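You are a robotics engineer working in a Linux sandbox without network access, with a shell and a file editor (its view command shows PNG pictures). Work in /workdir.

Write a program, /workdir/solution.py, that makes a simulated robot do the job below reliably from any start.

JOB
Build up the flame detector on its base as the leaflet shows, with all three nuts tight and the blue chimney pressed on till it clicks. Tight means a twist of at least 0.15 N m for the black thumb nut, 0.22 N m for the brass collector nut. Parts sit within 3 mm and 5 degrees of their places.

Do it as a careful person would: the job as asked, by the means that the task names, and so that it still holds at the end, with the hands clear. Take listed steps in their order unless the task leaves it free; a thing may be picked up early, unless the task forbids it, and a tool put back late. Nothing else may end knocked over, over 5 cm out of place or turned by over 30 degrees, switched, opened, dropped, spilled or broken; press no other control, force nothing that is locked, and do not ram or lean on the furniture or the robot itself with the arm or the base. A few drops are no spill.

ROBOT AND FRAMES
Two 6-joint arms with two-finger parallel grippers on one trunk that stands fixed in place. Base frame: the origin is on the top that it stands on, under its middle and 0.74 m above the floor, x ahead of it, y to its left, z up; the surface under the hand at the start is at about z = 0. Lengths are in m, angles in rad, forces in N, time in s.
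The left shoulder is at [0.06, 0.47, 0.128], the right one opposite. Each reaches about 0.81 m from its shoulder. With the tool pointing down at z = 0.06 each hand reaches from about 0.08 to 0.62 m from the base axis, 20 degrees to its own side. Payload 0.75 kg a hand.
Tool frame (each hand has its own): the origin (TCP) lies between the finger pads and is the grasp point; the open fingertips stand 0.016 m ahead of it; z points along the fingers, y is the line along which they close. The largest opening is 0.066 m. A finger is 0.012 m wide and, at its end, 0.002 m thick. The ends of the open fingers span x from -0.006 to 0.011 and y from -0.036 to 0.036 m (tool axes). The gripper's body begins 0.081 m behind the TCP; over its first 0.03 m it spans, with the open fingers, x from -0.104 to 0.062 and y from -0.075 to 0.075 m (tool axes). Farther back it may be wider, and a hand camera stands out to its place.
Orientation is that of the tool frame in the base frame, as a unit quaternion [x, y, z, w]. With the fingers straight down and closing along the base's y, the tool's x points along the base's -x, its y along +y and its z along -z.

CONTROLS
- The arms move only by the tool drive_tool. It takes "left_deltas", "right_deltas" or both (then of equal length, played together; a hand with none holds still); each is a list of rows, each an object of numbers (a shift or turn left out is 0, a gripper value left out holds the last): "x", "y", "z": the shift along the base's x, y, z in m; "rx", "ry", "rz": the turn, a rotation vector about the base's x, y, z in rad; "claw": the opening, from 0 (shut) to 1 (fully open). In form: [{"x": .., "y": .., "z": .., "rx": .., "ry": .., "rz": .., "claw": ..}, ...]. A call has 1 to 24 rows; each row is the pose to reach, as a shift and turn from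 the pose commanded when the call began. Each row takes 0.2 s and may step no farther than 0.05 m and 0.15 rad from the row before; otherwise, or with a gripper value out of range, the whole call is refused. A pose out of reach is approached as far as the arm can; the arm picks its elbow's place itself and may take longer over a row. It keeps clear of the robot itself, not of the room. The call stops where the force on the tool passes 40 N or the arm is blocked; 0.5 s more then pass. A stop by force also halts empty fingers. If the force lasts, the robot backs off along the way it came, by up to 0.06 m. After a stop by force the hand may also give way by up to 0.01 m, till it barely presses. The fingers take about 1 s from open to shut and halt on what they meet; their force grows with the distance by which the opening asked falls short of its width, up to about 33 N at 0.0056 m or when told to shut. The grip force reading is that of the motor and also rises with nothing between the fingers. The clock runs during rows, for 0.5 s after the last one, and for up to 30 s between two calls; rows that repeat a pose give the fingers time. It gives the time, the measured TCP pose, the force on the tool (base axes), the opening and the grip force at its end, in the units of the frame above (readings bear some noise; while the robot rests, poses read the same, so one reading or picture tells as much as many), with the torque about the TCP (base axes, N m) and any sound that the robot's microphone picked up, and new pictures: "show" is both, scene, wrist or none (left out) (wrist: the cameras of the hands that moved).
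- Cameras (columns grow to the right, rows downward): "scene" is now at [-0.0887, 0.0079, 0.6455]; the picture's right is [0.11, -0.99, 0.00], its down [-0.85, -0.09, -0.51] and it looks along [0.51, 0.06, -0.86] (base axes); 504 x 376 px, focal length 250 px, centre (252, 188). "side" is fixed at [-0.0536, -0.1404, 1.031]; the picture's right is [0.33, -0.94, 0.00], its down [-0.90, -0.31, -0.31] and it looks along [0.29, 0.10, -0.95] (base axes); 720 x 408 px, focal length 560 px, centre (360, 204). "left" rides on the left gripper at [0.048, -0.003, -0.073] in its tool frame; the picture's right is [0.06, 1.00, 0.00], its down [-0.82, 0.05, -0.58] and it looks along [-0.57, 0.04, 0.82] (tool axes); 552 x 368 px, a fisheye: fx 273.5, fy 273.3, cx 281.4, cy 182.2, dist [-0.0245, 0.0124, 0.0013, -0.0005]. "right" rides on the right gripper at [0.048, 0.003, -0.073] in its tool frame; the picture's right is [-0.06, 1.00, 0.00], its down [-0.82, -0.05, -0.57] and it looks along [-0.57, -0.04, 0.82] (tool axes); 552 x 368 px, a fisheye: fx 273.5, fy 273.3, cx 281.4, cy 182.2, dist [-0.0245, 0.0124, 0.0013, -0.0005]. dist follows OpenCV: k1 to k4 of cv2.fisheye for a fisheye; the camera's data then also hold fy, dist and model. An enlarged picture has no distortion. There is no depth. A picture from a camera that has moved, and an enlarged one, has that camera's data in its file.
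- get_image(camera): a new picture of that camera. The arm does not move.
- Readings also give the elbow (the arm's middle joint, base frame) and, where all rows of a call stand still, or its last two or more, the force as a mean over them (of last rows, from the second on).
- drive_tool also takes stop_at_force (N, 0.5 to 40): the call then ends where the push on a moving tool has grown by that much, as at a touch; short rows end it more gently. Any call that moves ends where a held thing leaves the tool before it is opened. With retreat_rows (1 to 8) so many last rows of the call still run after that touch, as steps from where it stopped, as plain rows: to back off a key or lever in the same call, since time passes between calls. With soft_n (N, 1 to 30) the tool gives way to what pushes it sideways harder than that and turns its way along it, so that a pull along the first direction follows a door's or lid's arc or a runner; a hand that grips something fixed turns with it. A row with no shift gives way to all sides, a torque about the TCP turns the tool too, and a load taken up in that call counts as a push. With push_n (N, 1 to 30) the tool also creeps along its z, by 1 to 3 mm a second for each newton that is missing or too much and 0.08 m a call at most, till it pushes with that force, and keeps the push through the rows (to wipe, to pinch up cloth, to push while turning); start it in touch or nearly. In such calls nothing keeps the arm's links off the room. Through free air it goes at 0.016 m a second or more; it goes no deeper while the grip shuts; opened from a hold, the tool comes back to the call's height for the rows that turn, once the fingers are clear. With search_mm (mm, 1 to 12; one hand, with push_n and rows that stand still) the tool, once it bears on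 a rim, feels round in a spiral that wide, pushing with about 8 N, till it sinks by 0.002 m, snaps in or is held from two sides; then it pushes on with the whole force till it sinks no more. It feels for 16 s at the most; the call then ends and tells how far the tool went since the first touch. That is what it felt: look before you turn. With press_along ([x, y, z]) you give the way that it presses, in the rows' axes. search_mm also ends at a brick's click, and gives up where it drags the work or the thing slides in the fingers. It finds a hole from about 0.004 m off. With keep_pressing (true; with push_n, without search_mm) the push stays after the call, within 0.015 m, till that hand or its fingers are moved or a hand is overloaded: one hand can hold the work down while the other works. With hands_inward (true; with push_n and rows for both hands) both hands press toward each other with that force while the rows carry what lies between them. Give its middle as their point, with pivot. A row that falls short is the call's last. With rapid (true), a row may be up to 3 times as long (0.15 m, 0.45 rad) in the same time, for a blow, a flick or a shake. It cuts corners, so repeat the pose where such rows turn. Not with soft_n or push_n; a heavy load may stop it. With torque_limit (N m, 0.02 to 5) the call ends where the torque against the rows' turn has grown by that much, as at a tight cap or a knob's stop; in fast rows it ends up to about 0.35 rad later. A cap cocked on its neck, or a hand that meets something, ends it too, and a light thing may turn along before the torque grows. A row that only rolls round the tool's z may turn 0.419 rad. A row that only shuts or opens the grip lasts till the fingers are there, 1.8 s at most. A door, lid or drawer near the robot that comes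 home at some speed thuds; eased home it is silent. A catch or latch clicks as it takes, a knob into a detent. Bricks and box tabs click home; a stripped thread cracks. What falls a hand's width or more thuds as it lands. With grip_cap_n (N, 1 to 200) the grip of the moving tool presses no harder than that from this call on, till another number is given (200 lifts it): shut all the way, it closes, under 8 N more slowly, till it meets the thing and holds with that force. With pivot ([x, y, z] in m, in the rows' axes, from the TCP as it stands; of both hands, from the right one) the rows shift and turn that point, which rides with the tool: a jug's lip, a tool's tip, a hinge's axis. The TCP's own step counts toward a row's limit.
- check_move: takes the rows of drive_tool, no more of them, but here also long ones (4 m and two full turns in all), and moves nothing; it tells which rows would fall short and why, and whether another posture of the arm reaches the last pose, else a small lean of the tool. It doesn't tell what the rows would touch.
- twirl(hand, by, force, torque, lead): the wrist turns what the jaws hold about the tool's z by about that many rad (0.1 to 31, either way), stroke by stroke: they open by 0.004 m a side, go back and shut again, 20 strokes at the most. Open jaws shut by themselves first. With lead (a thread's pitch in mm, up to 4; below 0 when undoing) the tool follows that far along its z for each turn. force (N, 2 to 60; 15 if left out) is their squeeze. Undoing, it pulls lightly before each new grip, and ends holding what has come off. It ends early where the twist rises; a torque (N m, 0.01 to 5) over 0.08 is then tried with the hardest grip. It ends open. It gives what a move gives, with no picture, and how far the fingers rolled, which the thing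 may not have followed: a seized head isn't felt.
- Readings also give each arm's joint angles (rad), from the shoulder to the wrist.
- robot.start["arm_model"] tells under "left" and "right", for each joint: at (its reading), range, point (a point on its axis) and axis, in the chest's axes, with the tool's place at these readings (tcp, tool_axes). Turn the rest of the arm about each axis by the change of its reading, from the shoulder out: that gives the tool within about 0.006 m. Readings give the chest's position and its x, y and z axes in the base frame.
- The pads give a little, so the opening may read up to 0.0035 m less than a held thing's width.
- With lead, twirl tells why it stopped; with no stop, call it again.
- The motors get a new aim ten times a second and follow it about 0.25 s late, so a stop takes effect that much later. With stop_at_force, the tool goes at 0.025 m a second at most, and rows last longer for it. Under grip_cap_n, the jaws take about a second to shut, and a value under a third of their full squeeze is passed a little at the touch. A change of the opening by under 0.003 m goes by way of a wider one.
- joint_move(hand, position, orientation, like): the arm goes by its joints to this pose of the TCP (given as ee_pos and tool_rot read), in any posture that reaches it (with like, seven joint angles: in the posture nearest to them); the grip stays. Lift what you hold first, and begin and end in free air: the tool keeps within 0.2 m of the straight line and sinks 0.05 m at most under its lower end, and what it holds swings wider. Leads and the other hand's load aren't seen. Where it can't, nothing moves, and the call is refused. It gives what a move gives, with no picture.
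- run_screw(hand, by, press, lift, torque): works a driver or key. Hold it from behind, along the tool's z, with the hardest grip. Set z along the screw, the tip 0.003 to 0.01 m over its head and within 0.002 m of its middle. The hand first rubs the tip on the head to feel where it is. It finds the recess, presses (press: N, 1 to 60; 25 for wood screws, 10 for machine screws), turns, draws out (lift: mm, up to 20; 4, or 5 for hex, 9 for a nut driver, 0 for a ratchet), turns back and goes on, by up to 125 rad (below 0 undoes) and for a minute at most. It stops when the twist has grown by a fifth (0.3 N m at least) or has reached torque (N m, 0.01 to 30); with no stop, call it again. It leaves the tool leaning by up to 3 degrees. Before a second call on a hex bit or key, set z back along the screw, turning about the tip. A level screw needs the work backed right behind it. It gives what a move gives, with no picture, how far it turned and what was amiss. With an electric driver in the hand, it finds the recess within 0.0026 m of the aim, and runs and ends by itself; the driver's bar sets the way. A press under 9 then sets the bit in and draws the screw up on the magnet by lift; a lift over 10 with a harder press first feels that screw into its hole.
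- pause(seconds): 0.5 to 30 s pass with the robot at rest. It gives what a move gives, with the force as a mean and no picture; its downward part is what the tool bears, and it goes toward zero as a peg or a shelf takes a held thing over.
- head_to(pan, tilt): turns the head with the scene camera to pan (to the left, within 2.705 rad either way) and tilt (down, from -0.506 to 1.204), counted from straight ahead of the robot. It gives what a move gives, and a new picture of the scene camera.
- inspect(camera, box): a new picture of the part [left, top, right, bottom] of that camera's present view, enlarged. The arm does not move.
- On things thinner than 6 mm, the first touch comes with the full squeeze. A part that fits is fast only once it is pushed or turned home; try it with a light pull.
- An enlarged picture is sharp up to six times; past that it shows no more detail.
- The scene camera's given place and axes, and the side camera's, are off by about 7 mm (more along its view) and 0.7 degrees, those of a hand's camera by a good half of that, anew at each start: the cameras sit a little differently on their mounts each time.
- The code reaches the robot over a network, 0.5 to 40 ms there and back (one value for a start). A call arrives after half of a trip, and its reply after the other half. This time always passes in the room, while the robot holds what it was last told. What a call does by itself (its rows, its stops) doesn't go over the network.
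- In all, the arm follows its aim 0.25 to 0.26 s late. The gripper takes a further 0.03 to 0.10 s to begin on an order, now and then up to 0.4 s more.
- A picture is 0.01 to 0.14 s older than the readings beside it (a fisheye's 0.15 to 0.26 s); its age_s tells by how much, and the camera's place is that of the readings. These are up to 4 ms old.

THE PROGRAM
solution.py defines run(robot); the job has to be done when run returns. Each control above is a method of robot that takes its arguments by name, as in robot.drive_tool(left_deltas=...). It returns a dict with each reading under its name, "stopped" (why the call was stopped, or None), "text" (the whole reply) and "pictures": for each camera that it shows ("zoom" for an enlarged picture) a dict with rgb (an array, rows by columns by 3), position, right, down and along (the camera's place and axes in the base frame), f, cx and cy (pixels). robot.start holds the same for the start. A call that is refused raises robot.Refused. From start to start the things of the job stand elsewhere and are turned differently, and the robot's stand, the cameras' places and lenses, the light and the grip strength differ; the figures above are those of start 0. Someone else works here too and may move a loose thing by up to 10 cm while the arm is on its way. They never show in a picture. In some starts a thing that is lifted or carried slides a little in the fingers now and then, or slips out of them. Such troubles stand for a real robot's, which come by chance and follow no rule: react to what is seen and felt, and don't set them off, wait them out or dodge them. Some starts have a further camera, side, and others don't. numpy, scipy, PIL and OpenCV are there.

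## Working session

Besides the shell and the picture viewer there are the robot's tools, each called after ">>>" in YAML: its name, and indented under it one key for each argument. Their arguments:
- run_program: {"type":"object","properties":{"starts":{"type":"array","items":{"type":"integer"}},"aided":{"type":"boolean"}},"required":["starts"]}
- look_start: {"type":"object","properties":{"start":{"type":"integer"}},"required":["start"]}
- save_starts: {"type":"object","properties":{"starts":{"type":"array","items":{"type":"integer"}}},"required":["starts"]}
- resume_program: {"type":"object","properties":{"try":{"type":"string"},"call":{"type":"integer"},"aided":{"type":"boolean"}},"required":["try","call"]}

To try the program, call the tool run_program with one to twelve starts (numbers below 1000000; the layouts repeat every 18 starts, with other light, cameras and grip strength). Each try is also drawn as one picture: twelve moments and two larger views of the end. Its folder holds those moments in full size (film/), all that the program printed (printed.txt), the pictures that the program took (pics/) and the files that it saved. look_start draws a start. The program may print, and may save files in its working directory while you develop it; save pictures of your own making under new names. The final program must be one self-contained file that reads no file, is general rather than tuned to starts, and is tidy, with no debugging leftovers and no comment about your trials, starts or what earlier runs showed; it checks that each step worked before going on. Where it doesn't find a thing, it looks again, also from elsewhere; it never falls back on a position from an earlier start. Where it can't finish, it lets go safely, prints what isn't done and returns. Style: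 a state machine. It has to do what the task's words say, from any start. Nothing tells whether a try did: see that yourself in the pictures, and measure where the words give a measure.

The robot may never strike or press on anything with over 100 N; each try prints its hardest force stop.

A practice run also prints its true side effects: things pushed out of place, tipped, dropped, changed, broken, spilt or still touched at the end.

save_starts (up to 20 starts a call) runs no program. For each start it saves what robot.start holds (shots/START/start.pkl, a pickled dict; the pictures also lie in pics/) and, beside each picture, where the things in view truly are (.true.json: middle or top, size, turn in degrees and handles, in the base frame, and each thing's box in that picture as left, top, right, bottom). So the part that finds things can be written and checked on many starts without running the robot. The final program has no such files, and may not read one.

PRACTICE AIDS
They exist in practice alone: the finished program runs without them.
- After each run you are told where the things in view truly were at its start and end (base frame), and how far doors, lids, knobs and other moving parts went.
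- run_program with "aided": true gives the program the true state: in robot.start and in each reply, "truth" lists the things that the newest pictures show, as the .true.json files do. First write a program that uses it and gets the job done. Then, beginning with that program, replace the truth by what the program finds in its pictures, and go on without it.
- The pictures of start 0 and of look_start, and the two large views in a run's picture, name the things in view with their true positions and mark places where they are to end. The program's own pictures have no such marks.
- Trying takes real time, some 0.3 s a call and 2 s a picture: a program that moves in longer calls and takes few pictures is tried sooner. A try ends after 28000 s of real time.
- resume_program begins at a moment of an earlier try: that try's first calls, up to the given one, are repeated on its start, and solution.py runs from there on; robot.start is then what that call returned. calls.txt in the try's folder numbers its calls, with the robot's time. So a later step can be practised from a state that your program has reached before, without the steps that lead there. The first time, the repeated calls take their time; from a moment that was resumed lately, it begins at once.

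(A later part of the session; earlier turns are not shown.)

```bash
cd /workdir && wc -l src/*.py && cat src/g_job.py
```

```text
   305 src/a_geometry.py
   159 src/b_parts.py
   295 src/c_vision.py
   255 src/d_arm.py
   348 src/e_plan.py
   234 src/f_scene.py
   629 src/g_job.py
  2225 total


# ---------------------------------------------------------------------------
# The job as a state machine: each state is a method that gives the next one
# ---------------------------------------------------------------------------

SETBACKS_A_STEP = 14
TRIES_A_GRASP = 4
BASE_CORNERS = grid([-0.04, 0.04], [-0.07, 0.07], [0.03])
SEARCH_PLACES = np.vstack([grid([0.13, 0.33], [-0.11, 0.11, -0.31, 0.31], [0]), grid([0.02], [-0.2, 0.2], [0])])
ABOUT_THERE = Belief(4 * MM, 1.5 * DEG)
GUIDING_FORCE = 8
CLICK_FORCE = 30
PAD_FRICTION = 0.55
SLIPPING_TWIST = 0.27
SURE_SURPLUS = 0.24
PITCH = 1 * MM


class Job:
    def __init__(self, robot):
        self.robot = robot
        self.arms = [Arm(robot, side) for side in ("left", "right")]
        self.arm, self.other = self.arms
        self.world = World(self.arms)
        self.planner = Planner(self.world, self.arms)
        self.scene = Scene(robot, self.world)
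        self.link = np.zeros(3)     # the shift from the watching arm's frame to the working arm's
        self.base = None            # the base as the working arm last saw it
        self.thing = None           # the part in work
        self.held = None            # its pose in the tool, while it is held
        self.tries = 0              # how often it has been brought over its place with this grasp
        self.surplus = 0.0          # the sum of the twists felt on it beyond what is asked
        self.fast = False           # whether it has been tightened or has clicked
        self.calibrated, self.base_from_head = False, None
        self.setbacks = [0] * (len(STEPS) + 1)

    @property
    def step(self):
        return STEPS[len(self.world.fitted)]

    def run(self):
        state = self.survey
        while state is not None:
            try:
                state = state()
            except (Setback, self.robot.Refused, ValueError) as trouble:
                print(f"Step {min(len(self.world.fitted) + 1, len(STEPS))}: {trouble}.")
                if state in (self.give_up, self.finish):
                    return
                state = self.again(self.recover)

    def again(self, state):
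        """Counts a setback. Gives the state that is to make up for it, unless there have been too many."""
        self.setbacks[len(self.world.fitted)] += 1
        return state if self.setbacks[len(self.world.fitted)] <= SETBACKS_A_STEP else self.give_up

    # ----- States

    def survey(self):
        """The head's camera looks over the table; if it does not find the base, the hands' cameras look for it."""
        world, scene = self.world, self.scene
        self.park()
        scene.photograph()
        base = self.base_from_head = scene.find_base(scene.view)
        for arm in self.arms:
            if base is None:
                self.go(arm, pose([0.22, 0.2 * arm.shoulder[1], 0.24], DOWN))
                base = scene.find_base(arm.look(grid([0.08, 0.38], [-0.15, 0.15], [0]), 0), [arm.hand()])
                self.park()
        if base is None:
            raise Setback("the base is not to be seen")
        if not self.calibrated or length(gap(base, world.base)[:3]) > 8 * MM or abs(gap(base, world.base)[5]) > 4 * DEG:
            world.base = base
        scene.study(PLAIN_FIRST if self.calibrated else ())
        return self.calibrate if not self.calibrated else self.choose if self.held is None else self.carry

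    def calibrate(self):
        """Each hand camera sees the base from several sides, which gives the offsets of the joints."""
        sightings, rough = [], self.world.base
        for arm in self.arms:
            found_fingers = False
            for turn, lean, distance in ((0, 0.4, 0.11), (0.9, 0.1, 0.08), (0, 0, 0.08), (-0.9, 0.1, 0.08)):
                self.go_and_look([arm], apply(self.world.base, 0.04 * Z), distance, turn, lean, 45 * MM)
                found_fingers = found_fingers or arm.find_fingers()
                view, T = arm.look(apply(self.world.base, BASE_CORNERS), 0.012), self.world.base
                guesses = [U @ pose(R=about_z(a)) for U in nearer_and_farther(view, T) for a in (-0.06, 0, 0.06)]
                found = locate(view, BASE, guesses, 0.035, Belief(0.02, 0.1), [arm.hand()], keep=4)
                if found.support > 0.45:
                    sightings.append((arm, arm.q, inv(found.T) @ arm.tool))
                    self.solve_offsets(sightings, rough)
            if sum(seen[0] is arm for seen in sightings) < 2:
                raise Setback(f"the {arm.side} hand's camera does not find the base")
        self.scene.correct(np.eye(4) if self.base_from_head is None else self.world.base @ inv(self.base_from_head))
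        self.scene.study(PLAIN_FIRST)
        self.calibrated = True
        return self.choose

    def choose(self):
        """Chooses a part for the step and has a hand camera find just how it lies."""
        plans = [(*self.planner.plan(self.step, thing), thing)
                 for thing in self.world.loose if thing.kind is self.step.kind]
        if not plans:
            return self.search
        _, grasp, self.thing = min(plans, key=lambda plan: plan[0])
        distance = 0.04 + min(self.thing.kind.radius, 0.035)
        for turn in (0.0, 1.2):
            self.go_and_look([grasp.arm] if grasp else self.arms, self.thing.middle, distance, turn)
            if self.examine(rough=True):
                return self.pick
        raise self.doubt()

    def search(self):
        """The hands' cameras look for the step's part: in its place, all over the table, and caught on the assembly."""
        kind, world = self.step.kind, self.world
        self.go_and_look(self.arms, apply(world.base @ self.step.seat, kind.middle), 0.07, 0.0, watched=True)
        if self.observe_placed() is not None:
            return self.check
        middle = apply(world.base, 0.05 * Z)
        looks = [(place, self.arms, False) for place in SEARCH_PLACES] + [(middle, [arm], True) for arm in self.arms]
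        for point, arms, caught in looks:
            if self.planner.viewpoint(arms, point, 0.1)[1] is not None:
                self.go_and_look(arms, point, 0.1, 0.0)
                view, hand = self.arm.look(point + grid([-0.11, 0.11], [-0.11, 0.11], [0]), 0), self.arm.hand()
                if caught:
                    view = view.placed(world.base @ inv(self.find_assembly(view, [hand], [world.base], [0]).T) @ view.T)
                self.scene.find_parts(view, [kind], [hand], caught)
            if any(thing.kind is kind for thing in world.loose):
                return self.choose
        print(f"No {kind.name} is to be seen.")
        self.scene.doubted = []
        return self.again(self.survey)

    def pick(self):
        thing, kind = self.thing, self.thing.kind
        grasp = self.reach_for(thing)
        arm, goal = grasp.arm, grasp.tool(thing.T)
        self.planner.failures.append((arm, goal, 3))
        arm.settle(grasp.tool(thing.T, grasp.rise), 0.9 * MM, 4)
        to_ground = apply(goal, FINGERTIP * Z)[2] - self.world.ground(apply(goal, [0, grasp.opening / 2, 0]))
        for _ in range(2):
            to_go = gap(arm.tool, goal)[:3] @ -grasp.up
            if to_go > 2 * MM:
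                arm.push(-grasp.up * (to_go + (4 * MM if to_ground < 2 * MM else 0)), 7)
        if gap(arm.tool, goal)[:3] @ -grasp.up > 4 * MM:
            raise Setback(f"the fingers met something on their way to the {kind.name}")
        held = squeezed(kind, inv(arm.tool) @ thing.T)
        arm.grip(0)
        if not self.holding():
            raise Setback(f"the fingers missed the {kind.name}")
        self.held, self.tries, self.fast = held, 0, False
        self.scene.doubted, self.planner.failures = [], []
        self.world.loose.remove(thing)
        self.lift()
        return self.carry

    def carry(self):
        """Sees how the part sits in the fingers."""
        arm, kind = self.arm, self.thing.kind
        T = arm.tool @ self.held
        found = self.find_held(arm.look(apply(T, kind.points), 7 * MM), T)
        if found.support > SEEN:
            self.held = inv(arm.tool) @ found.T
        return self.hover

    def hover(self):
        """Brings the part over its place, if it can be fitted as it is held."""
        arm, step, held = self.arm, self.step, self.held
        seating = self.planner.seating(arm, step, held)[1]
        self.tries += 1
        if seating is None or self.tries > TRIES_A_GRASP:
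            return self.set_down
        self.employ(arm, seating[:3, 3], watched=True)
        self.base = self.world.base
        self.go(arm, fitting(step.kind, self.target(step.clear + 14 * MM), held, seating))
        self.observe_held()
        return self.insert if angle(held[:3, 2], self.held[:3, 2]) < 5 * DEG else self.hover

    def insert(self):
        """Lines the part up with its mate, lowers it and lets it go if it has entered."""
        arm, step, kind = self.arm, self.step, self.step.kind

        def line_up(within, tries):
            goal = fitting(kind, self.target(step.entry + 3.5 * MM), self.held, arm.tool)
            arm.settle(goal, within, tries, step.clear - step.entry, self.held[:3, 3])
        line_up(1.5 * MM, 4)
        held = self.held
        self.observe_held()
        if angle(held[:3, 2], self.held[:3, 2]) > 5 * DEG:
            self.lift()
            return self.hover
        line_up(0.55 * MM, 8)
        arm.clicked = False
        for _ in range(3):
            before = self.seated(arm.tool @ self.held)[2, 3]
            stopped = arm.push(-self.base[:3, 2] * (before - step.let_go + 1.5 * MM), GUIDING_FORCE)["stopped"]
            after = self.seated(arm.tool @ self.held)[2, 3]
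            if not stopped or after < step.let_go + 1.5 * MM or before - after < 1.5 * MM:
                break
        self.observe_held()
        T = self.seated(arm.tool @ self.held)
        depth, aside = step.entry - T[2, 3], self.aside(T)
        if not (depth > 2.5 * MM and aside < 2.2 * MM or depth > 0 and aside < 1.1 * MM):
            self.lift()
            return self.hover
        if step.clicks:
            return self.press
        self.let_go(arm.tool @ self.held)
        return self.check

    def set_down(self):
        """Puts the held part on a free place of the table, to take it up afresh."""
        arm, thing = self.arm, self.thing
        goal = self.planner.resting(arm, self.step, thing, self.held, self.planner.spots(thing), {})[1]
        self.lay(self.planner.parting(arm, thing, self.held) if goal is None else goal)
        return self.again(self.choose)

    def check(self):
        """Sees how the part sits on the assembly."""
        step, kind, world = self.step, self.step.kind, self.world
        place, found = apply(world.base @ step.seat, kind.middle), None
        self.employ(self.arm, place, watched=True)
        if length((self.arm.tool[:3, 3] - place)[:2]) < 0.04:
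            found = self.observe_placed()
        if found is None:
            self.go_and_look([self.arm], place, 0.07, 0.8, watched=True)
            found = self.observe_placed()
        if found is None:
            print(f"The {kind.name} is not in its place.")
            self.fast = False
            return self.again(self.survey)
        T, to_fasten = self.seated(found), step.twist or step.clicks
        high, tilt, centred = T[2, 3] - step.seat[2, 3], angle(T[:3, 2], Z), self.aside(T) < 2.5 * MM
        if centred and high < 1.8 * MM and tilt < 3.8 * DEG and (self.fast or not to_fasten):
            world.fitted.append(Thing(kind, self.in_place(T)))
            print(f"Step {len(world.fitted)} is done: the {kind.name} is in its place.")
            self.fast = False
            return self.choose if len(world.fitted) < len(STEPS) else self.finish
        self.thing, self.fast = Thing(kind, found, caught=True), False
        if to_fasten and centred and tilt < 10 * DEG and T[2, 3] < step.entry:
            return self.again(self.screw if step.twist else self.press)
        print(f"The {kind.name} does not sit right.")
        world.loose.append(self.thing)
        return self.again(self.pick)

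    def screw(self):
        """Turns a nut down stroke by stroke with a gentle grip, and tightens it once it bears: the twist then rises,
        or the fingers begin to roll off the nut."""
        step, kind = self.step, self.step.kind
        lowest, height, span = self.straddle()
        arm, wide, soft = self.arm, kind.width + 7 * MM, SLIPPING_TWIST / (PAD_FRICTION * kind.width)
        pieces, lead, rolled = int(np.ceil(span / 1.25)), PITCH * span / (2 * np.pi), span
        idle, self.surplus = np.mean([arm.roll([(wide, span / 2)]) for _ in range(2)]), 0.0
        for _ in range(int((step.let_go - step.seat[2, 3] + 3 * PITCH) / lead)):
            height = max(lowest[2], height - lead)
            above = arm.tool[2, 3] - height
            sink = 0.4 * np.clip(above - np.clip(above, -1.5 * MM, 1.5 * MM), -3 * MM, 3 * MM)
            strokes, rolled = [(wide, -rolled), (0, span / pieces - rolled)], 0.0
            for _ in range(pieces):
                twist = arm.roll(strokes, soft, sink) - idle
                strokes, sink, rolled = [(0, span / pieces)], 0.0, rolled + span / pieces
                if twist > 0.5 * step.twist or self.off_centre(lowest) > 5 * MM or not self.holding():
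                    arm.roll([(wide, -rolled), (0, -rolled)])
                    rolled = self.tighten(min(span, 1.2), idle, lowest)
                    break
            if self.fast:
                break
        self.let_go(self.thing.T)
        return self.check

    def press(self):
        """Presses the part down until it clicks, or with twice the force that a click takes."""
        if self.held is None:
            self.straddle()
            self.arm.grip(0)
            self.arm.clicked = False
        else:
            self.thing.T = self.arm.tool @ self.held
        arm = self.arm
        for _ in range(8):
            if arm.clicked or arm.force[2] > CLICK_FORCE:
                break
            arm.push(-5 * MM * Z, CLICK_FORCE)
        self.fast = arm.clicked or arm.force[2] > CLICK_FORCE
        arm.drive([np.r_[0.3 * MM * max(0.0, arm.force[2]) * Z, 0, 0, 0]] * 2)
        self.let_go(self.thing.T)
        return self.check

    def recover(self):
        """Gets the hand clear. Now and then it also makes sure that the part before is still in its place."""
        arm, world = self.arm, self.world
        if self.held is not None and self.holding():
            self.lift()
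            return self.survey
        self.held = None
        arm.grip(arm.opening + 8 * MM)
        arm.rise(0.04)
        if world.fitted and self.setbacks[len(world.fitted)] % 5 == 0:
            world.fitted.pop()
            self.fast = True
            return self.check
< truncated lines 311-388 >
...r keeps out of the way."""
        if arm is not self.arm:
            self.arm, self.other, self.link = arm, self.arm, -self.link
        base, there = self.world.base[:3, 3], self.other.tool[:3, 3]
        towards = self.other.outward(base)
        post = pose([*(base - 0.28 * level(towards))[:2], 0.16], about_z(towards) @ about_y(-0.4) @ DOWN)
        if watched:
            self.withdraw(self.other, post)
        elif length((there - point)[:2]) < 0.27 or length((there - base)[:2]) < 0.25:
            self.withdraw(self.other, post if length((post[:3, 3] - point)[:2]) > 0.27 else self.parking(self.other))

    def holding(self):
        return self.arm.squeeze > 4 and abs(self.arm.opening + 1.5 * MM - self.thing.kind.width) < 3.5 * MM

    def lift(self):
        """Lifts the held part off the table, or clear of the assembly."""
        points = apply(self.arm.tool @ self.held, self.thing.kind.points)
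        at_assembly = BASE.distance(apply(inv(self.world.base), points * [1, 1, 0] + 0.01 * Z)).min() < 0
        clear = self.step.clear + BASE_FEET + 12 * MM - points[:, 2].min()
        self.arm.rise(max(0.01, clear) if at_assembly else 0.025)

    def lay(self, goal):
        """Lowers the held part onto the table with the tool at this pose, and lets it go."""
        arm, thing = self.arm, self.thing
        self.employ(arm, goal[:3, 3], watched=False)
        self.go(arm, shifted(goal, 15 * MM * Z))
        for _ in range(2):
            if arm.tool[2, 3] > goal[2, 3] + 2 * MM:
                arm.push(-Z * (arm.tool[2, 3] - goal[2, 3] + 4 * MM), 5)
        thing.T, thing.caught = arm.tool @ self.held, False
        self.world.loose.append(thing)
        self.let_go(thing.T)

    def let_go(self, T):
        """Opens the fingers and lifts them clear of the part at this pose."""
        arm, kind = self.arm, self.thing.kind
        self.held = None
        arm.grip(kind.width + 8 * MM)
        grasp = Grasp(arm, Thing(kind, T), inv(arm.tool) @ T, arm.opening)
        arm.rise(grasp.rise + 14 * MM, grasp.up)
        arm.approach(shifted(arm.tool, 10 * MM * Z), opening=FULL_OPENING)

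    def straddle(self):
        """Brings open fingers down round the part that has been set on the assembly, from straight above.
        Gives the hand's place for the part on its seat, its height for the part as it is now, and the angle through
        which it can roll."""
        step, kind = self.step, self.step.kind
        arm, T, span = self.planner.turning(step)
        rise = self.thing.points[:, 2].max() - apply(self.world.base @ T, FINGERTIP * Z)[2] + 4 * MM
        self.employ(arm, self.world.base[:3, 3], watched=True)
        self.go(arm, shifted(self.world.base @ T, (rise + 10 * MM) * Z), kind.width + 9 * MM)
        found = self.observe_placed()
        if found is None:
            raise Setback(f"the {kind.name} is no longer on the assembly")
        self.thing.T = found
        offset = apply(self.seated(found), kind.waist) - apply(step.seat, kind.waist)
        lowest = self.base @ shifted(T, offset * [1, 1, 0])
        arm.pin_command()
        self.go(arm, shifted(lowest, rise * Z))
        arm.settle(shifted(lowest, rise * Z), 0.6 * MM, 6)
        height = lowest[2, 3] + max(0.0, offset[2] - 2 * MM)
        if arm.push(-Z * (arm.tool[2, 3] - height - 2 * MM), 8)["stopped"] or arm.tool[2, 3] > height + 6 * MM:
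            raise Setback(f"the fingers do not get down round the {kind.name}")
        return lowest[:3, 3], height, span

    def off_centre(self, place):
        return length((self.arm.tool[:3, 3] - place)[:2])

    def tighten(self, span, idle, place):
        """Turns on by small steps with the hardest grip until the twist is over what is asked time and again, by more
        than its noise can explain. Gives up on a nut that turns freely after all. Gives the angle rolled."""
        asked, rolled, twists = self.step.twist, 0.0, [0.0]
        if not self.holding():
            raise Setback(f"the {self.thing.kind.name} is no longer between the fingers")
        while rolled < span - 0.1 and not self.fast and self.off_centre(place) < 6 * MM \
                and (len(twists) < 5 or max(twists[-3:]) > 0.4 * asked):
            turn = np.clip((asked + 0.1 - twists[-1]) / 2.5, 0.025, 0.1)
            twists.append(self.arm.roll([(0, turn)]) - idle)
            rolled += turn
            self.surplus += max(0.0, twists[-1] - asked)
            self.fast = self.surplus > SURE_SURPLUS
        return rolled

    # ----- Seeing

    def solve_offsets(self, sightings, rough):
        """Fits the joints' offsets of both arms, and the base's place, to the hands' sightings of the base."""
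        def base_at(values):
            return pose(rough[:3, 3] + [*values[12:14], 0], about_z(values[14]) @ rough[:3, :3])

        def errors(values):
            offsets = dict(zip(self.arms, values[:12].reshape(2, 6)))
            misses = [gap(arm.forward(q + offsets[arm]), base_at(values) @ tool) / np.repeat([2 * MM, 0.6 * DEG], 3)
                      for arm, q, tool in sightings]
            return np.concatenate([*misses, values / np.repeat([3 * DEG, 9 * MM, 1.2 * DEG], [12, 2, 1])])
        values = least_squares(errors, np.zeros(15), loss="soft_l1", f_scale=2).x
        self.arms[0].offsets, self.arms[1].offsets = values[:12].reshape(2, 6)
        self.world.base = base_at(values)

    def examine(self, rough):
        """The working hand's camera finds the loose part in work near where it is thought to be."""
        arm, thing, kind = self.arm, self.thing, self.thing.kind
        screens = [arm.hand(), (self.world.assembly(), self.world.base)]
        if rough:
            around = thing.points if kind.keyed else thing.middle + grid(*[[-0.5, 0.5]] * 3) * kind.radius
            view, belief = arm.look(around, 16 * MM), Belief(6 * MM, 10 * DEG, point=kind.middle)
            found = locate(view, kind.body, kind.spins(thing.T) + kind.ways_to_lie(thing.middle), 16 * MM, belief,
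                           screens, 1, 10, lambda T: T if thing.caught else self.world.rested(kind, T, view.eye))
            for _ in range(2):
                guesses = [U for T in kind.rocked(found.T) for U in nearer_and_farther(view, T)]
                found = best([found, locate(view, kind.body, guesses, 8 * MM, belief, screens, 1, 6)])
        else:
            view = arm.look(thing.points, 6 * MM)
            found = locate(view, kind.body, kind.spins(thing.T), 6 * MM,
                           Belief(2 * MM, [2 * DEG, 2 * DEG, 4 * DEG], point=kind.middle), screens, 2, 4)
        found.support *= in_sight(view, kind.body, found.T, screens) if rough else 1
        seen = shows(view, kind, found, arm.hand())
        if seen:
            thing.T = kind.upright(found.T)
        return seen

    def find_held(self, view, T):
        """The held part in the working hand's view; it may have slid or swung between the pads."""
        arm, kind = self.arm, self.thing.kind
        belief = self.held_belief()
        found = locate(view, kind.body, [T], 4 * MM, belief, [arm.hand()])
        if found.support < 0.45:
            waist = pose(apply(T, kind.waist), arm.tool[:3, :3])
            swung = [waist @ pose(R=about_y(a)) @ inv(waist) @ T for a in np.arange(-40, 41, 10) * DEG]
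            guesses = [U for T in swung for U in nearer_and_farther(view, T, (0.96, 1, 1.04))]
            farther = locate(view, kind.body, guesses, 8 * MM, belief, [arm.hand()], 1, 8)
            found = farther if farther.support > found.support + 0.08 else found
        return found

    def held_belief(self):
        return Belief(np.array([2, 0.6, 2]) * MM, np.array([1.5, 3, 2]) * DEG, self.arm.tool[:3, :3],
                      self.thing.kind.waist)

    def take_views(self, focus):
        """Each hand's pictures of the whole assembly and of the focus points, in the working arm's frame."""
        shots = [np.vstack([apply(self.world.base, BASE_CORNERS), focus])] + [focus] * (not self.step.kind.keyed)
        own = [self.arm.look(points, 6 * MM) for points in shots]
        watching = [self.other.look(points - self.link, 9 * MM) for points in shots]
        return own, [view.placed(shifted(view.T, self.link)) for view in watching]

    def find_assembly(self, view, screens, guesses, turns):
        """The assembly near one of these poses; failing that, farther off and turned by these angles (degrees)."""
        body = self.world.assembly()
        found = best([fit([view], body, T, ABOUT_THERE, screens) for T in guesses]
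                     + [locate(view, body, guesses, 8 * MM, ABOUT_THERE, screens, 1)])
        if found.support < 0.45:
            guesses = [guesses[0] @ pose(R=about_z(turn * DEG)) for turn in turns]
            found = best([found, locate(view, body, guesses, 0.025, ABOUT_THERE, screens, 2)])
        return found

    def align(self, own, watching, poses):
        """Finds the assembly, behind the step's part at these poses, in both hands' views. Gives the watching views
        with their camera moved so that the two agree."""
        screens = [self.arm.hand()] + [(self.step.kind.body, T) for T in poses]
        known, any_turn = self.world.base, range(-15, 16, 3)
        watched = self.find_assembly(watching[0], screens, [known], any_turn)
        if watched.support < SEEN:
            watching, mine = [], self.find_assembly(own[0], screens, [known], any_turn)
        else:
            guesses = [T for T in (watched.T, known) if length(gap(T, watched.T)[3:]) < 3.5 * DEG]
            mine = self.find_assembly(own[0], screens, guesses, (0, -2, 2))
        if mine.support < SEEN or watching and length(gap(mine.T, watched.T)[3:]) > 6 * DEG:
            raise Setback("the hand's camera does not find the assembly")
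        self.base = mine.T
        if watching:
            self.link = np.clip(self.link + gap(watched.T, mine.T)[:3], -12 * MM, 12 * MM)
        return [view.placed(mine.T @ inv(watched.T) @ view.T) for view in watching]

    def refine(self, own, watching, T, belief, shifts=(np.zeros(3),)):
        """Fits the assembly and the step's part in all views at once, starting with the base shifted in these ways."""
        bodies, fits = (self.world.assembly(), self.step.kind.body), []
        for number, shift in enumerate(shifts):
            base, moved = shifted(self.base, shift), [view.placed(shifted(view.T, shift)) for view in watching]
            found = fit_pair(own, moved, bodies, [base, T, base], [ABOUT_THERE, belief, ABOUT_THERE],
                             [self.arm.hand()], (10, 6, 4, 3, 2, 2))
            fits.append((found[2].support + 0.02 * (number == 0), found))
        base, part, _ = max(fits, key=lambda pair: pair[0])[1]
        self.base, self.world.base = base.T, levelled(base.T, BASE_FEET)
        return part

    def observe_held(self):
        """Both cameras see the held part over the assembly. A wide part hides much of it from the hand's own camera,
        so the watching camera also has a say in where the base is."""
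        arm, step, kind = self.arm, self.step, self.step.kind
        if not self.holding():
            raise Setback("the part slipped out of the fingers")
        T, belief = arm.tool @ self.held, self.held_belief()
        own, watching = self.take_views(np.vstack([apply(T, kind.points), self.target(step.entry - 4 * MM)[:3, 3]]))
        found = self.find_held(own[-1], T)
        T = found.T if found.support > SEEN else T
        watching = self.align(own, watching, [T])
        screens = [arm.hand(), (self.world.assembly(), self.base)]
        if not kind.keyed:
            ray = unit(T[:3, 3] - own[0].eye)
            T = best(fit(own[-1:] + watching[-1:], kind.body, shifted(T, ray * along), belief, screens, (6, 4, 3, 2), T)
                     for along in np.array([0, -1.5, 1.5, -3, 3]) * MM).T
        shifts = [(T - U)[:3, 3] for view in watching[-1:] for _, U in slide(view, kind.body, T, 12 * MM, screens)]
        shifts = [np.zeros(3)] + [shift for shift in shifts if length(shift) > MM]
        found = self.refine(own, watching, T, belief, shifts)
        if found.support < LIKELY:
            raise Setback(f"the {kind.name} is not to be seen in the fingers")
        self.held = inv(arm.tool) @ found.T

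    def observe_placed(self):
        """Both cameras look for the step's part at its seat or above it. Gives its pose, if it is there."""
        step, kind = self.step, self.step.kind
        ends = [self.world.base @ step.raised(z) for z in (step.seat[2, 3], min(step.entry, step.let_go + 6 * MM))]
        own, watching = self.take_views(np.vstack([apply(T, kind.points) for T in ends]))
        watching = self.align(own, watching, ends)
        close, screens = own[-1:] + watching[-1:], [self.arm.hand(), (self.world.assembly(), self.base)]
        belief = Belief(np.array([1.5, 1.5, 2]) * MM, np.array([3, 3, 5]) * DEG, point=kind.middle)
        guesses = [self.target(z) for z in np.arange(step.seat[2, 3], step.entry + 2 * MM, 3 * MM)]
        guesses = guesses if kind.keyed else [U for T in guesses for U in kind.spins(T)]
        hits = [(score + sum(hit[0] for view in watching[-1:] for hit in slide(view, kind.body, U, MM, screens)), U, T)
                for T in guesses for score, U in slide(own[-1], kind.body, T, 2.5 * MM, screens)]
        hits.sort(key=lambda hit: -hit[0])
        found = best([Fit(guesses[0])] + [fit(close, kind.body, start, belief, screens, (16, 10, 6, 4, 3, 2), T)
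                                          for _, U, T in hits[:3] for start in (U, T)])
        if found.support > LIKELY:
            found = self.refine(own, watching, found.T, belief)
        there = found.support > (SURE if kind.keyed else 1.2 * SEEN) and shows(own[-1], kind, found, self.arm.hand())
        return found.T if there else None

    def target(self, z):
        """The pose of the step's part at this height over its mate."""
        step = self.step
        aside = self.world.fitted[step.mate].T[:3, 3] * [1, 1, 0] if step.mate is not None else 0
        return self.base @ shifted(step.raised(z), aside)

    def seated(self, T):
        return inv(self.base) @ T

    def aside(self, T):
        """How far a part, posed on the base, is from the line down to its seat; a wide part, at its farther end."""
        ends = grid([0], [-0.048, 0.048] if self.step.kind.keyed else [0], [0])
        return np.linalg.norm((apply(T, ends) - apply(self.seated(self.target(0)), ends))[:, :2], axis=1).max()

    def in_place(self, T):
        """The likeliest pose on the base of a fitted part that was seen at this one: the fits leave it little play."""
        seat = self.seated(self.target(self.step.seat[2, 3]))
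        shift, turn = np.clip(0.6 * (T - seat)[:3, 3] * [1, 1, 0], -0.5 * MM, 0.5 * MM), heading(T[:3, 0])
        return pose(seat[:3, 3] + shift * (not self.step.twist), about_z(0.6 * turn if self.step.kind.keyed else turn))


def run(robot):
    Job(robot).run()
```

```bash
cd /workdir && cat src/d_arm.py
```

```text
# ---------------------------------------------------------------------------
# An arm with its gripper and hand camera
# ---------------------------------------------------------------------------

FULL_OPENING = 66 * MM
FINGERTIP = 16 * MM
DOWN = np.diag([-1.0, 1.0, -1.0])
ROW_NAMES = ("x", "y", "z", "rx", "ry", "rz")
JOINT_RANGES = np.array([(-2.9, 2.9), (-1.5, 1.35), (0.4, 2.75), (-1.7, 1.7), (0.25, 2.1), (-2.9, 2.9)])
JOINT_PLAY = np.array([0.022, 0.045, 0.025, 0.025, 0.025, 0.03])
SHOULDER_PLAY = np.array([0, 0.028, 0, 0, 0, 0])
SHOULDER_LAG = 0.034
SLACK = 15 * MM
STRIDE = 30 * MM
ROLL_STIFFNESS = 6.8

# Sections of a finger in the tool frame (mm): z, least and greatest x, inner and outer y from the pad.
FINGER = np.array([(16, -1.6, 8.4, 0, 1.6), (-10, -10.8, 13.5, 2.5, 13.3),
                   (-50, -25, 22, 6, 32), (-81, -25, 22, 6, 32)])


def fingers(opening):
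    """Both fingers in the tool frame: their ends with edges, the rest as a screen."""
    solids = []
    for side in (-1, 1):
        end, middle, root = [[(x, side * (y + opening / 2 / MM), z) for y in (y0, y1) for x in (x1, x0)]
                             for z, x0, x1, y0, y1 in FINGER[:3]]
        solids += [Hull(end + middle, [(0, 1), (0, 2), (1, 5), (2, 6)]), Hull(middle + root)]
    return Body(*solids)


@lru_cache(None)
def hand_points(opening):
    """Points on the gripper's outside, in the tool frame."""
    points = [grid(np.linspace(-104, 62, 12), np.linspace(-75, 75, 11), [-81]),
              grid(np.linspace(-104, 62, 7), np.linspace(-75, 75, 7), [-115]),
              grid([35, 48, 62], [-20, 0, 20], [-68]), grid([-45, 0, 45], [-45, 0, 45], [-150, -200])]
    for z in (16, 13, 10, 6, 2, -3, -10, -18, -28, -39, -52, -66):
        x0, x1, y0, y1 = [np.interp(-z, -FINGER[:, 0], FINGER[:, k]) for k in range(1, 5)]
        across = np.linspace(y0, y1, 3) + opening / 2 / MM
        points.append(grid(np.linspace(x0, x1, 5), np.r_[across, -across], [z]))
    return np.vstack(points) * MM


class Setback(Exception):
    """A step cannot go on as it was begun."""


class Arm:
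    """Poses are those of the true tool: the joint readings corrected by the estimated offsets."""

    def __init__(self, robot, side):
        self.robot, self.side = robot, side
        model = robot.start["arm_model"][side]
        shoulder, elbow, wrist, tcp = np.array([model["point"][k] for k in (1, 3, 5)] + [model["tcp"]])
        self.shoulder = shoulder + robot.start["chest position"]
        self.lengths = np.linalg.norm([elbow - shoulder, wrist - elbow, tcp - wrist], axis=1)
        self.offsets, self.clicked = np.zeros(6), False
        self.note(robot.start)
        self.command = self.forward(self.q)
        self.lens = robot.start["pictures"][side]
        self.mount = inv(self.tool) @ camera_pose(self.lens)

    def forward(self, q):
        upper, fore = about_z(q[0]) @ about_y(q[1]), about_z(q[0]) @ about_y(q[1] + q[2])
        R = fore @ about_z(q[3]) @ about_y(q[4]) @ about_z(q[5])
        return pose(self.shoulder + np.array([upper[:, 2], fore[:, 2], R[:, 2]]).T @ self.lengths, R)

    def joints(self, T):
        upper, fore, hand = self.lengths
        w = T[:3, 3] - hand * T[:3, 2] - self.shoulder
        bend = np.arccos(np.clip((w @ w - upper ** 2 - fore ** 2) / (2 * upper * fore), -1, 1))
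        lean = np.arctan2(np.hypot(w[0], w[1]), w[2]) - np.arctan2(fore * np.sin(bend), upper + fore * np.cos(bend))
        R = (about_z(heading(w)) @ about_y(lean + bend)).T @ T[:3, :3]
        return np.array([heading(w), lean, bend, heading(R[:, 2]), np.arctan2(np.hypot(R[0, 2], R[1, 2]), R[2, 2]),
                         np.arctan2(R[2, 1], -R[2, 0])])

    def leeway(self, q):
        """How far (rad) this posture keeps the joints from the ends of their useful ranges."""
        return min((q - self.offsets - JOINT_RANGES[:, 0]).min(), (JOINT_RANGES[:, 1] - q + self.offsets).min())

    def outward(self, point):
        return heading(point - self.shoulder)

    def note(self, reply):
        def reading(name):
            return reply[f"{self.side}_{name}"]
        self.q = self.joints(pose(reading("ee_pos"), Rotation.from_quat(reading("tool_rot")).as_matrix()))
        self.opening, self.squeeze = reading("grip_width"), reading("grip_force")
        self.joint_angles = reading("joint angles")
        self.force, self.torque = np.array(reading("contact_force")), np.array(reading("ft_torque"))

    @property
    def tool(self):
        return self.forward(self.q + self.offsets)

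    def deltas(self, steps, openings=None):
        """The rows of a call: steps from the present pose, with one opening for all or one for each."""
        rows = [dict(zip(ROW_NAMES, map(float, step))) for step in steps]
        if openings is not None:
            claws = np.broadcast_to(np.clip(np.array(openings) / FULL_OPENING, 0, 1), len(rows))
            rows = [dict(row, claw=float(claw)) for row, claw in zip(rows, claws)]
        return {f"{self.side}_deltas": rows}

    def drive(self, steps, openings=None, **options):
        reply = self.robot.drive_tool(**self.deltas(steps, openings), **options)
        self.note(reply)
        self.command = nudged(self.command, steps[-1])
        if reply["stopped"] or length(gap(self.command, self.forward(self.q))[3:]) > 6 * DEG:
            self.command = self.forward(self.q)
        self.clicked |= "snap" in reply["text"] or "click" in reply["text"]
        if reply["stopped"] and "left the tool" in reply["stopped"]:
            raise Setback("the part slipped out of the fingers")
        return reply

    def line(self, start, goal, pace=STRIDE):
        """Postures along a straight line, with the wrist turning the way its joints allow."""
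        q0, q1, shift = self.joints(start), self.joints(goal), (goal - start)[:3, 3]
        count = int(length(shift) / pace) + 1
        while True:
            poses = [pose(start[:3, 3] + share * shift, self.forward(q0 + share * (q1 - q0))[:3, :3])
                     for share in np.linspace(0, 1, count + 1)]
            if max(length(gap(a, b)[3:]) for a, b in zip(poses, poses[1:])) < 0.12:
                return [self.joints(T) for T in poses[1:]]
            count += 1 + count // 5

    def through(self, poses):
        """Postures from here through these poses, with a short rest at each."""
        postures = []
        for start, goal in zip([self.tool, *poses], poses):
            postures += self.line(start, goal) + [self.joints(goal)]
        return postures

    def steps(self, postures):
        return [gap(self.forward(self.q), self.forward(q - self.offsets)) for q in postures]

    def may_pass(self, poses):
        """Whether the robot, which keeps clear of its own body, would let the hand go through these poses."""
        postures = self.through(poses)
        postures = [postures[k] for k in np.linspace(0, len(postures) - 1, 24).astype(int)]
        return "robot's body" not in self.robot.check_move(**self.deltas(self.steps(postures)))["text"]

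    def play(self, postures, opening=None):
        """Moves through free air along these postures, in as many calls as it takes. A call ends at a posture that is
        out of reach; a few such are left out."""
        misses = 0
        while postures and misses < 4:
            count = len(postures) % 22 or 22
            batch = self.line(self.tool, self.forward(postures[0]), 45 * MM) + postures[1:count]
            reply = self.drive(self.steps(batch[:24]), opening)
            if reply["stopped"]:
                raise Setback(f"the {self.side} arm was stopped on its way")
            short = re.search(r"out of reach\D*(\d+)", reply["text"])
            postures = batch[int(short[1]) + 1 if short else 24:] + postures[count:]
            misses += bool(short)

    def run_up(self, goal):
        """The joint offsets from which every joint meets the goal as it will go on moving on the way down."""
        onward = self.joints(shifted(goal, -2 * MM * Z)) - self.joints(goal)
        moves = np.abs(onward) > 2e-4
        return -np.where(moves, np.sign(onward), 0.8) * np.maximum(np.abs(onward) * 8, JOINT_PLAY)

    def droop(self, goal):
        """How far below the goal the hand may come to rest: the shoulder lags where it has to lift on the way down."""
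        return SHOULDER_LAG * length((goal[:3, 3] - self.shoulder)[:2]) * (self.run_up(goal)[1] > 0)

    def approach(self, goal, via=(), straight=0.0, opening=None):
        """Comes down to the goal, the last stretch straight, with the friction and play of all joints taken up."""
        above = shifted(goal, straight * Z)
        q, back = self.joints(above), self.run_up(above)
        if straight and not via:
            via = [shifted(self.tool, (straight + SLACK) * Z)]
        postures = self.through([*via, self.forward(q + back)]) + [q + share * back for share in (0.7, 0.4, 0.15)]
        self.play(postures + self.line(above, goal, 8 * MM) + [self.joints(goal)] * 2, opening)

    def settle(self, goal, within, tries, straight=0.0, point=np.zeros(3)):
        """Repeats the approach until this point of the tool rests at its goal; each try allows a little more.
        A small miss is partly chance, so only a part of it is made up for."""
        for attempt in range(tries):
            step = gap(self.tool, goal)
            self.approach(nudged(self.tool, step * (0.6 if length(step[:3]) < 2.5 * MM else 1)), straight=straight)
            miss = apply(goal, point) - apply(self.tool, point)
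            if length(miss[:2]) < within * (1 + 0.15 * attempt) and abs(miss[2]) < 2.5 * MM \
                    and length(gap(self.tool, goal)[3:]) < 1.2 * DEG:
                return
        if length(miss[:2]) > 3 * MM or abs(miss[2]) > 6 * MM:
            raise Setback(f"the {self.side} hand does not get to its place")

    def push(self, shift, force):
        """Moves straight on by this shift, or until the hand meets this force."""
        count = int(np.clip(length(shift) / MM, 2, 22))
        steps = [np.r_[shift * min(k, count) / count, 0, 0, 0] for k in range(1, count + 2)]
        return self.drive(steps, stop_at_force=force)

    def rise(self, height, way=Z):
        """Lifts the hand straight. The shoulder takes up its play first, or the other joints would swing the hand."""
        origin = self.forward(self.q)
        shares = np.linspace(0, 1, min(int(height / (8 * MM)) + 2, 22))
        postures = [self.joints(shifted(origin, way * height * share)) - SHOULDER_PLAY for share in (*shares, 1)]
        self.drive([gap(origin, self.forward(q)) for q in postures])

    def pin_command(self):
        """Commands the pose that is read. A stop leaves the command unknown, and a roll must be about its very axis."""
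        T = self.forward(self.q)
        with suppress(self.robot.Refused):
            self.note(self.robot.joint_move(hand=self.side, position=T[:3, 3].tolist(), like=list(self.joint_angles),
                                            orientation=Rotation.from_matrix(T[:3, :3]).as_quat().tolist()))
            self.command = T

    def roll(self, strokes, force=200, sink=0.0):
        """Rolls the wrist alone. For each (opening, angle from here) the fingers are set, then the hand rolls there.
        Gives the twist against a forward roll at the end, from the motors' torque and from the wrist's lag."""
        axis, here, steps, openings = self.command[:3, 2], 0.0, [], []
        for opening, turn in strokes:
            turns = np.linspace(here, turn, int(np.ceil(abs(turn - here) / 0.41)) + 1)
            steps += [np.r_[axis * sink * (len(steps) + k > 0), axis * a] for k, a in enumerate(turns)]
            openings += [opening] * len(turns)
            here = turn
        if self.drive(steps + steps[-1:] * 2, openings + openings[-1:] * 2, grip_cap_n=force)["stopped"]:
            raise Setback("the hand was stopped while it turned")
        return 0.35 * -self.torque @ axis + 0.65 * ROLL_STIFFNESS * (self.joints(self.command) - self.q)[5]

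    def grip(self, opening, force=200):
        self.drive(np.zeros((2, 6)), opening, grip_cap_n=force)

    def look(self, points, margin):
        """An enlarged picture of the hand camera round these points."""
        camera = self.tool @ self.mount
        local = apply(inv(camera), points)
        off_axis = np.arctan2(np.hypot(local[:, 0], local[:, 1]), local[:, 2])
        bent = off_axis * np.polyval([*self.lens["dist"][::-1], 1], off_axis ** 2)
        pixels = self.lens["f"] * (bent / np.hypot(local[:, 0], local[:, 1]))[:, None] * local[:, :2]
        pixels += self.lens["cx"], self.lens["cy"]
        margin *= self.lens["f"] / np.linalg.norm(local, axis=1).mean()
        size = np.array(self.lens["rgb"].shape[1::-1])
        low, high = np.clip(pixels.min(0) - margin, 0, size), np.clip(pixels.max(0) + margin, 0, size)
        half = np.clip((high - low) / 2, 35, 180)
        centre = np.clip((low + high) / 2, half, size - half)
        reply = self.robot.inspect(camera=self.side, box=[int(v) for v in (*(centre - half), *(centre + half))])
        return View(reply["pictures"]["zoom"], camera)

    def hand(self, opening=None):
        return fingers(self.opening if opening is None else opening), self.tool

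    def find_fingers(self):
        """Corrects the camera's place on the hand by where it sees the fingertips."""
        body, T = self.hand()
        view = self.look(apply(T, grid([-0.02, 0.015], [-0.6 * self.opening, 0.6 * self.opening], [0.01])), 8 * MM)
        found = locate(view, body, nearer_and_farther(view, T, (0.9, 0.95, 1, 1.05, 1.1)), 14 * MM,
                       Belief(6 * MM, 0.1 * DEG), peaks=1)
        if found.support > 0.6:
            self.mount = inv(found.T) @ view.T
        return found.support > 0.6
```

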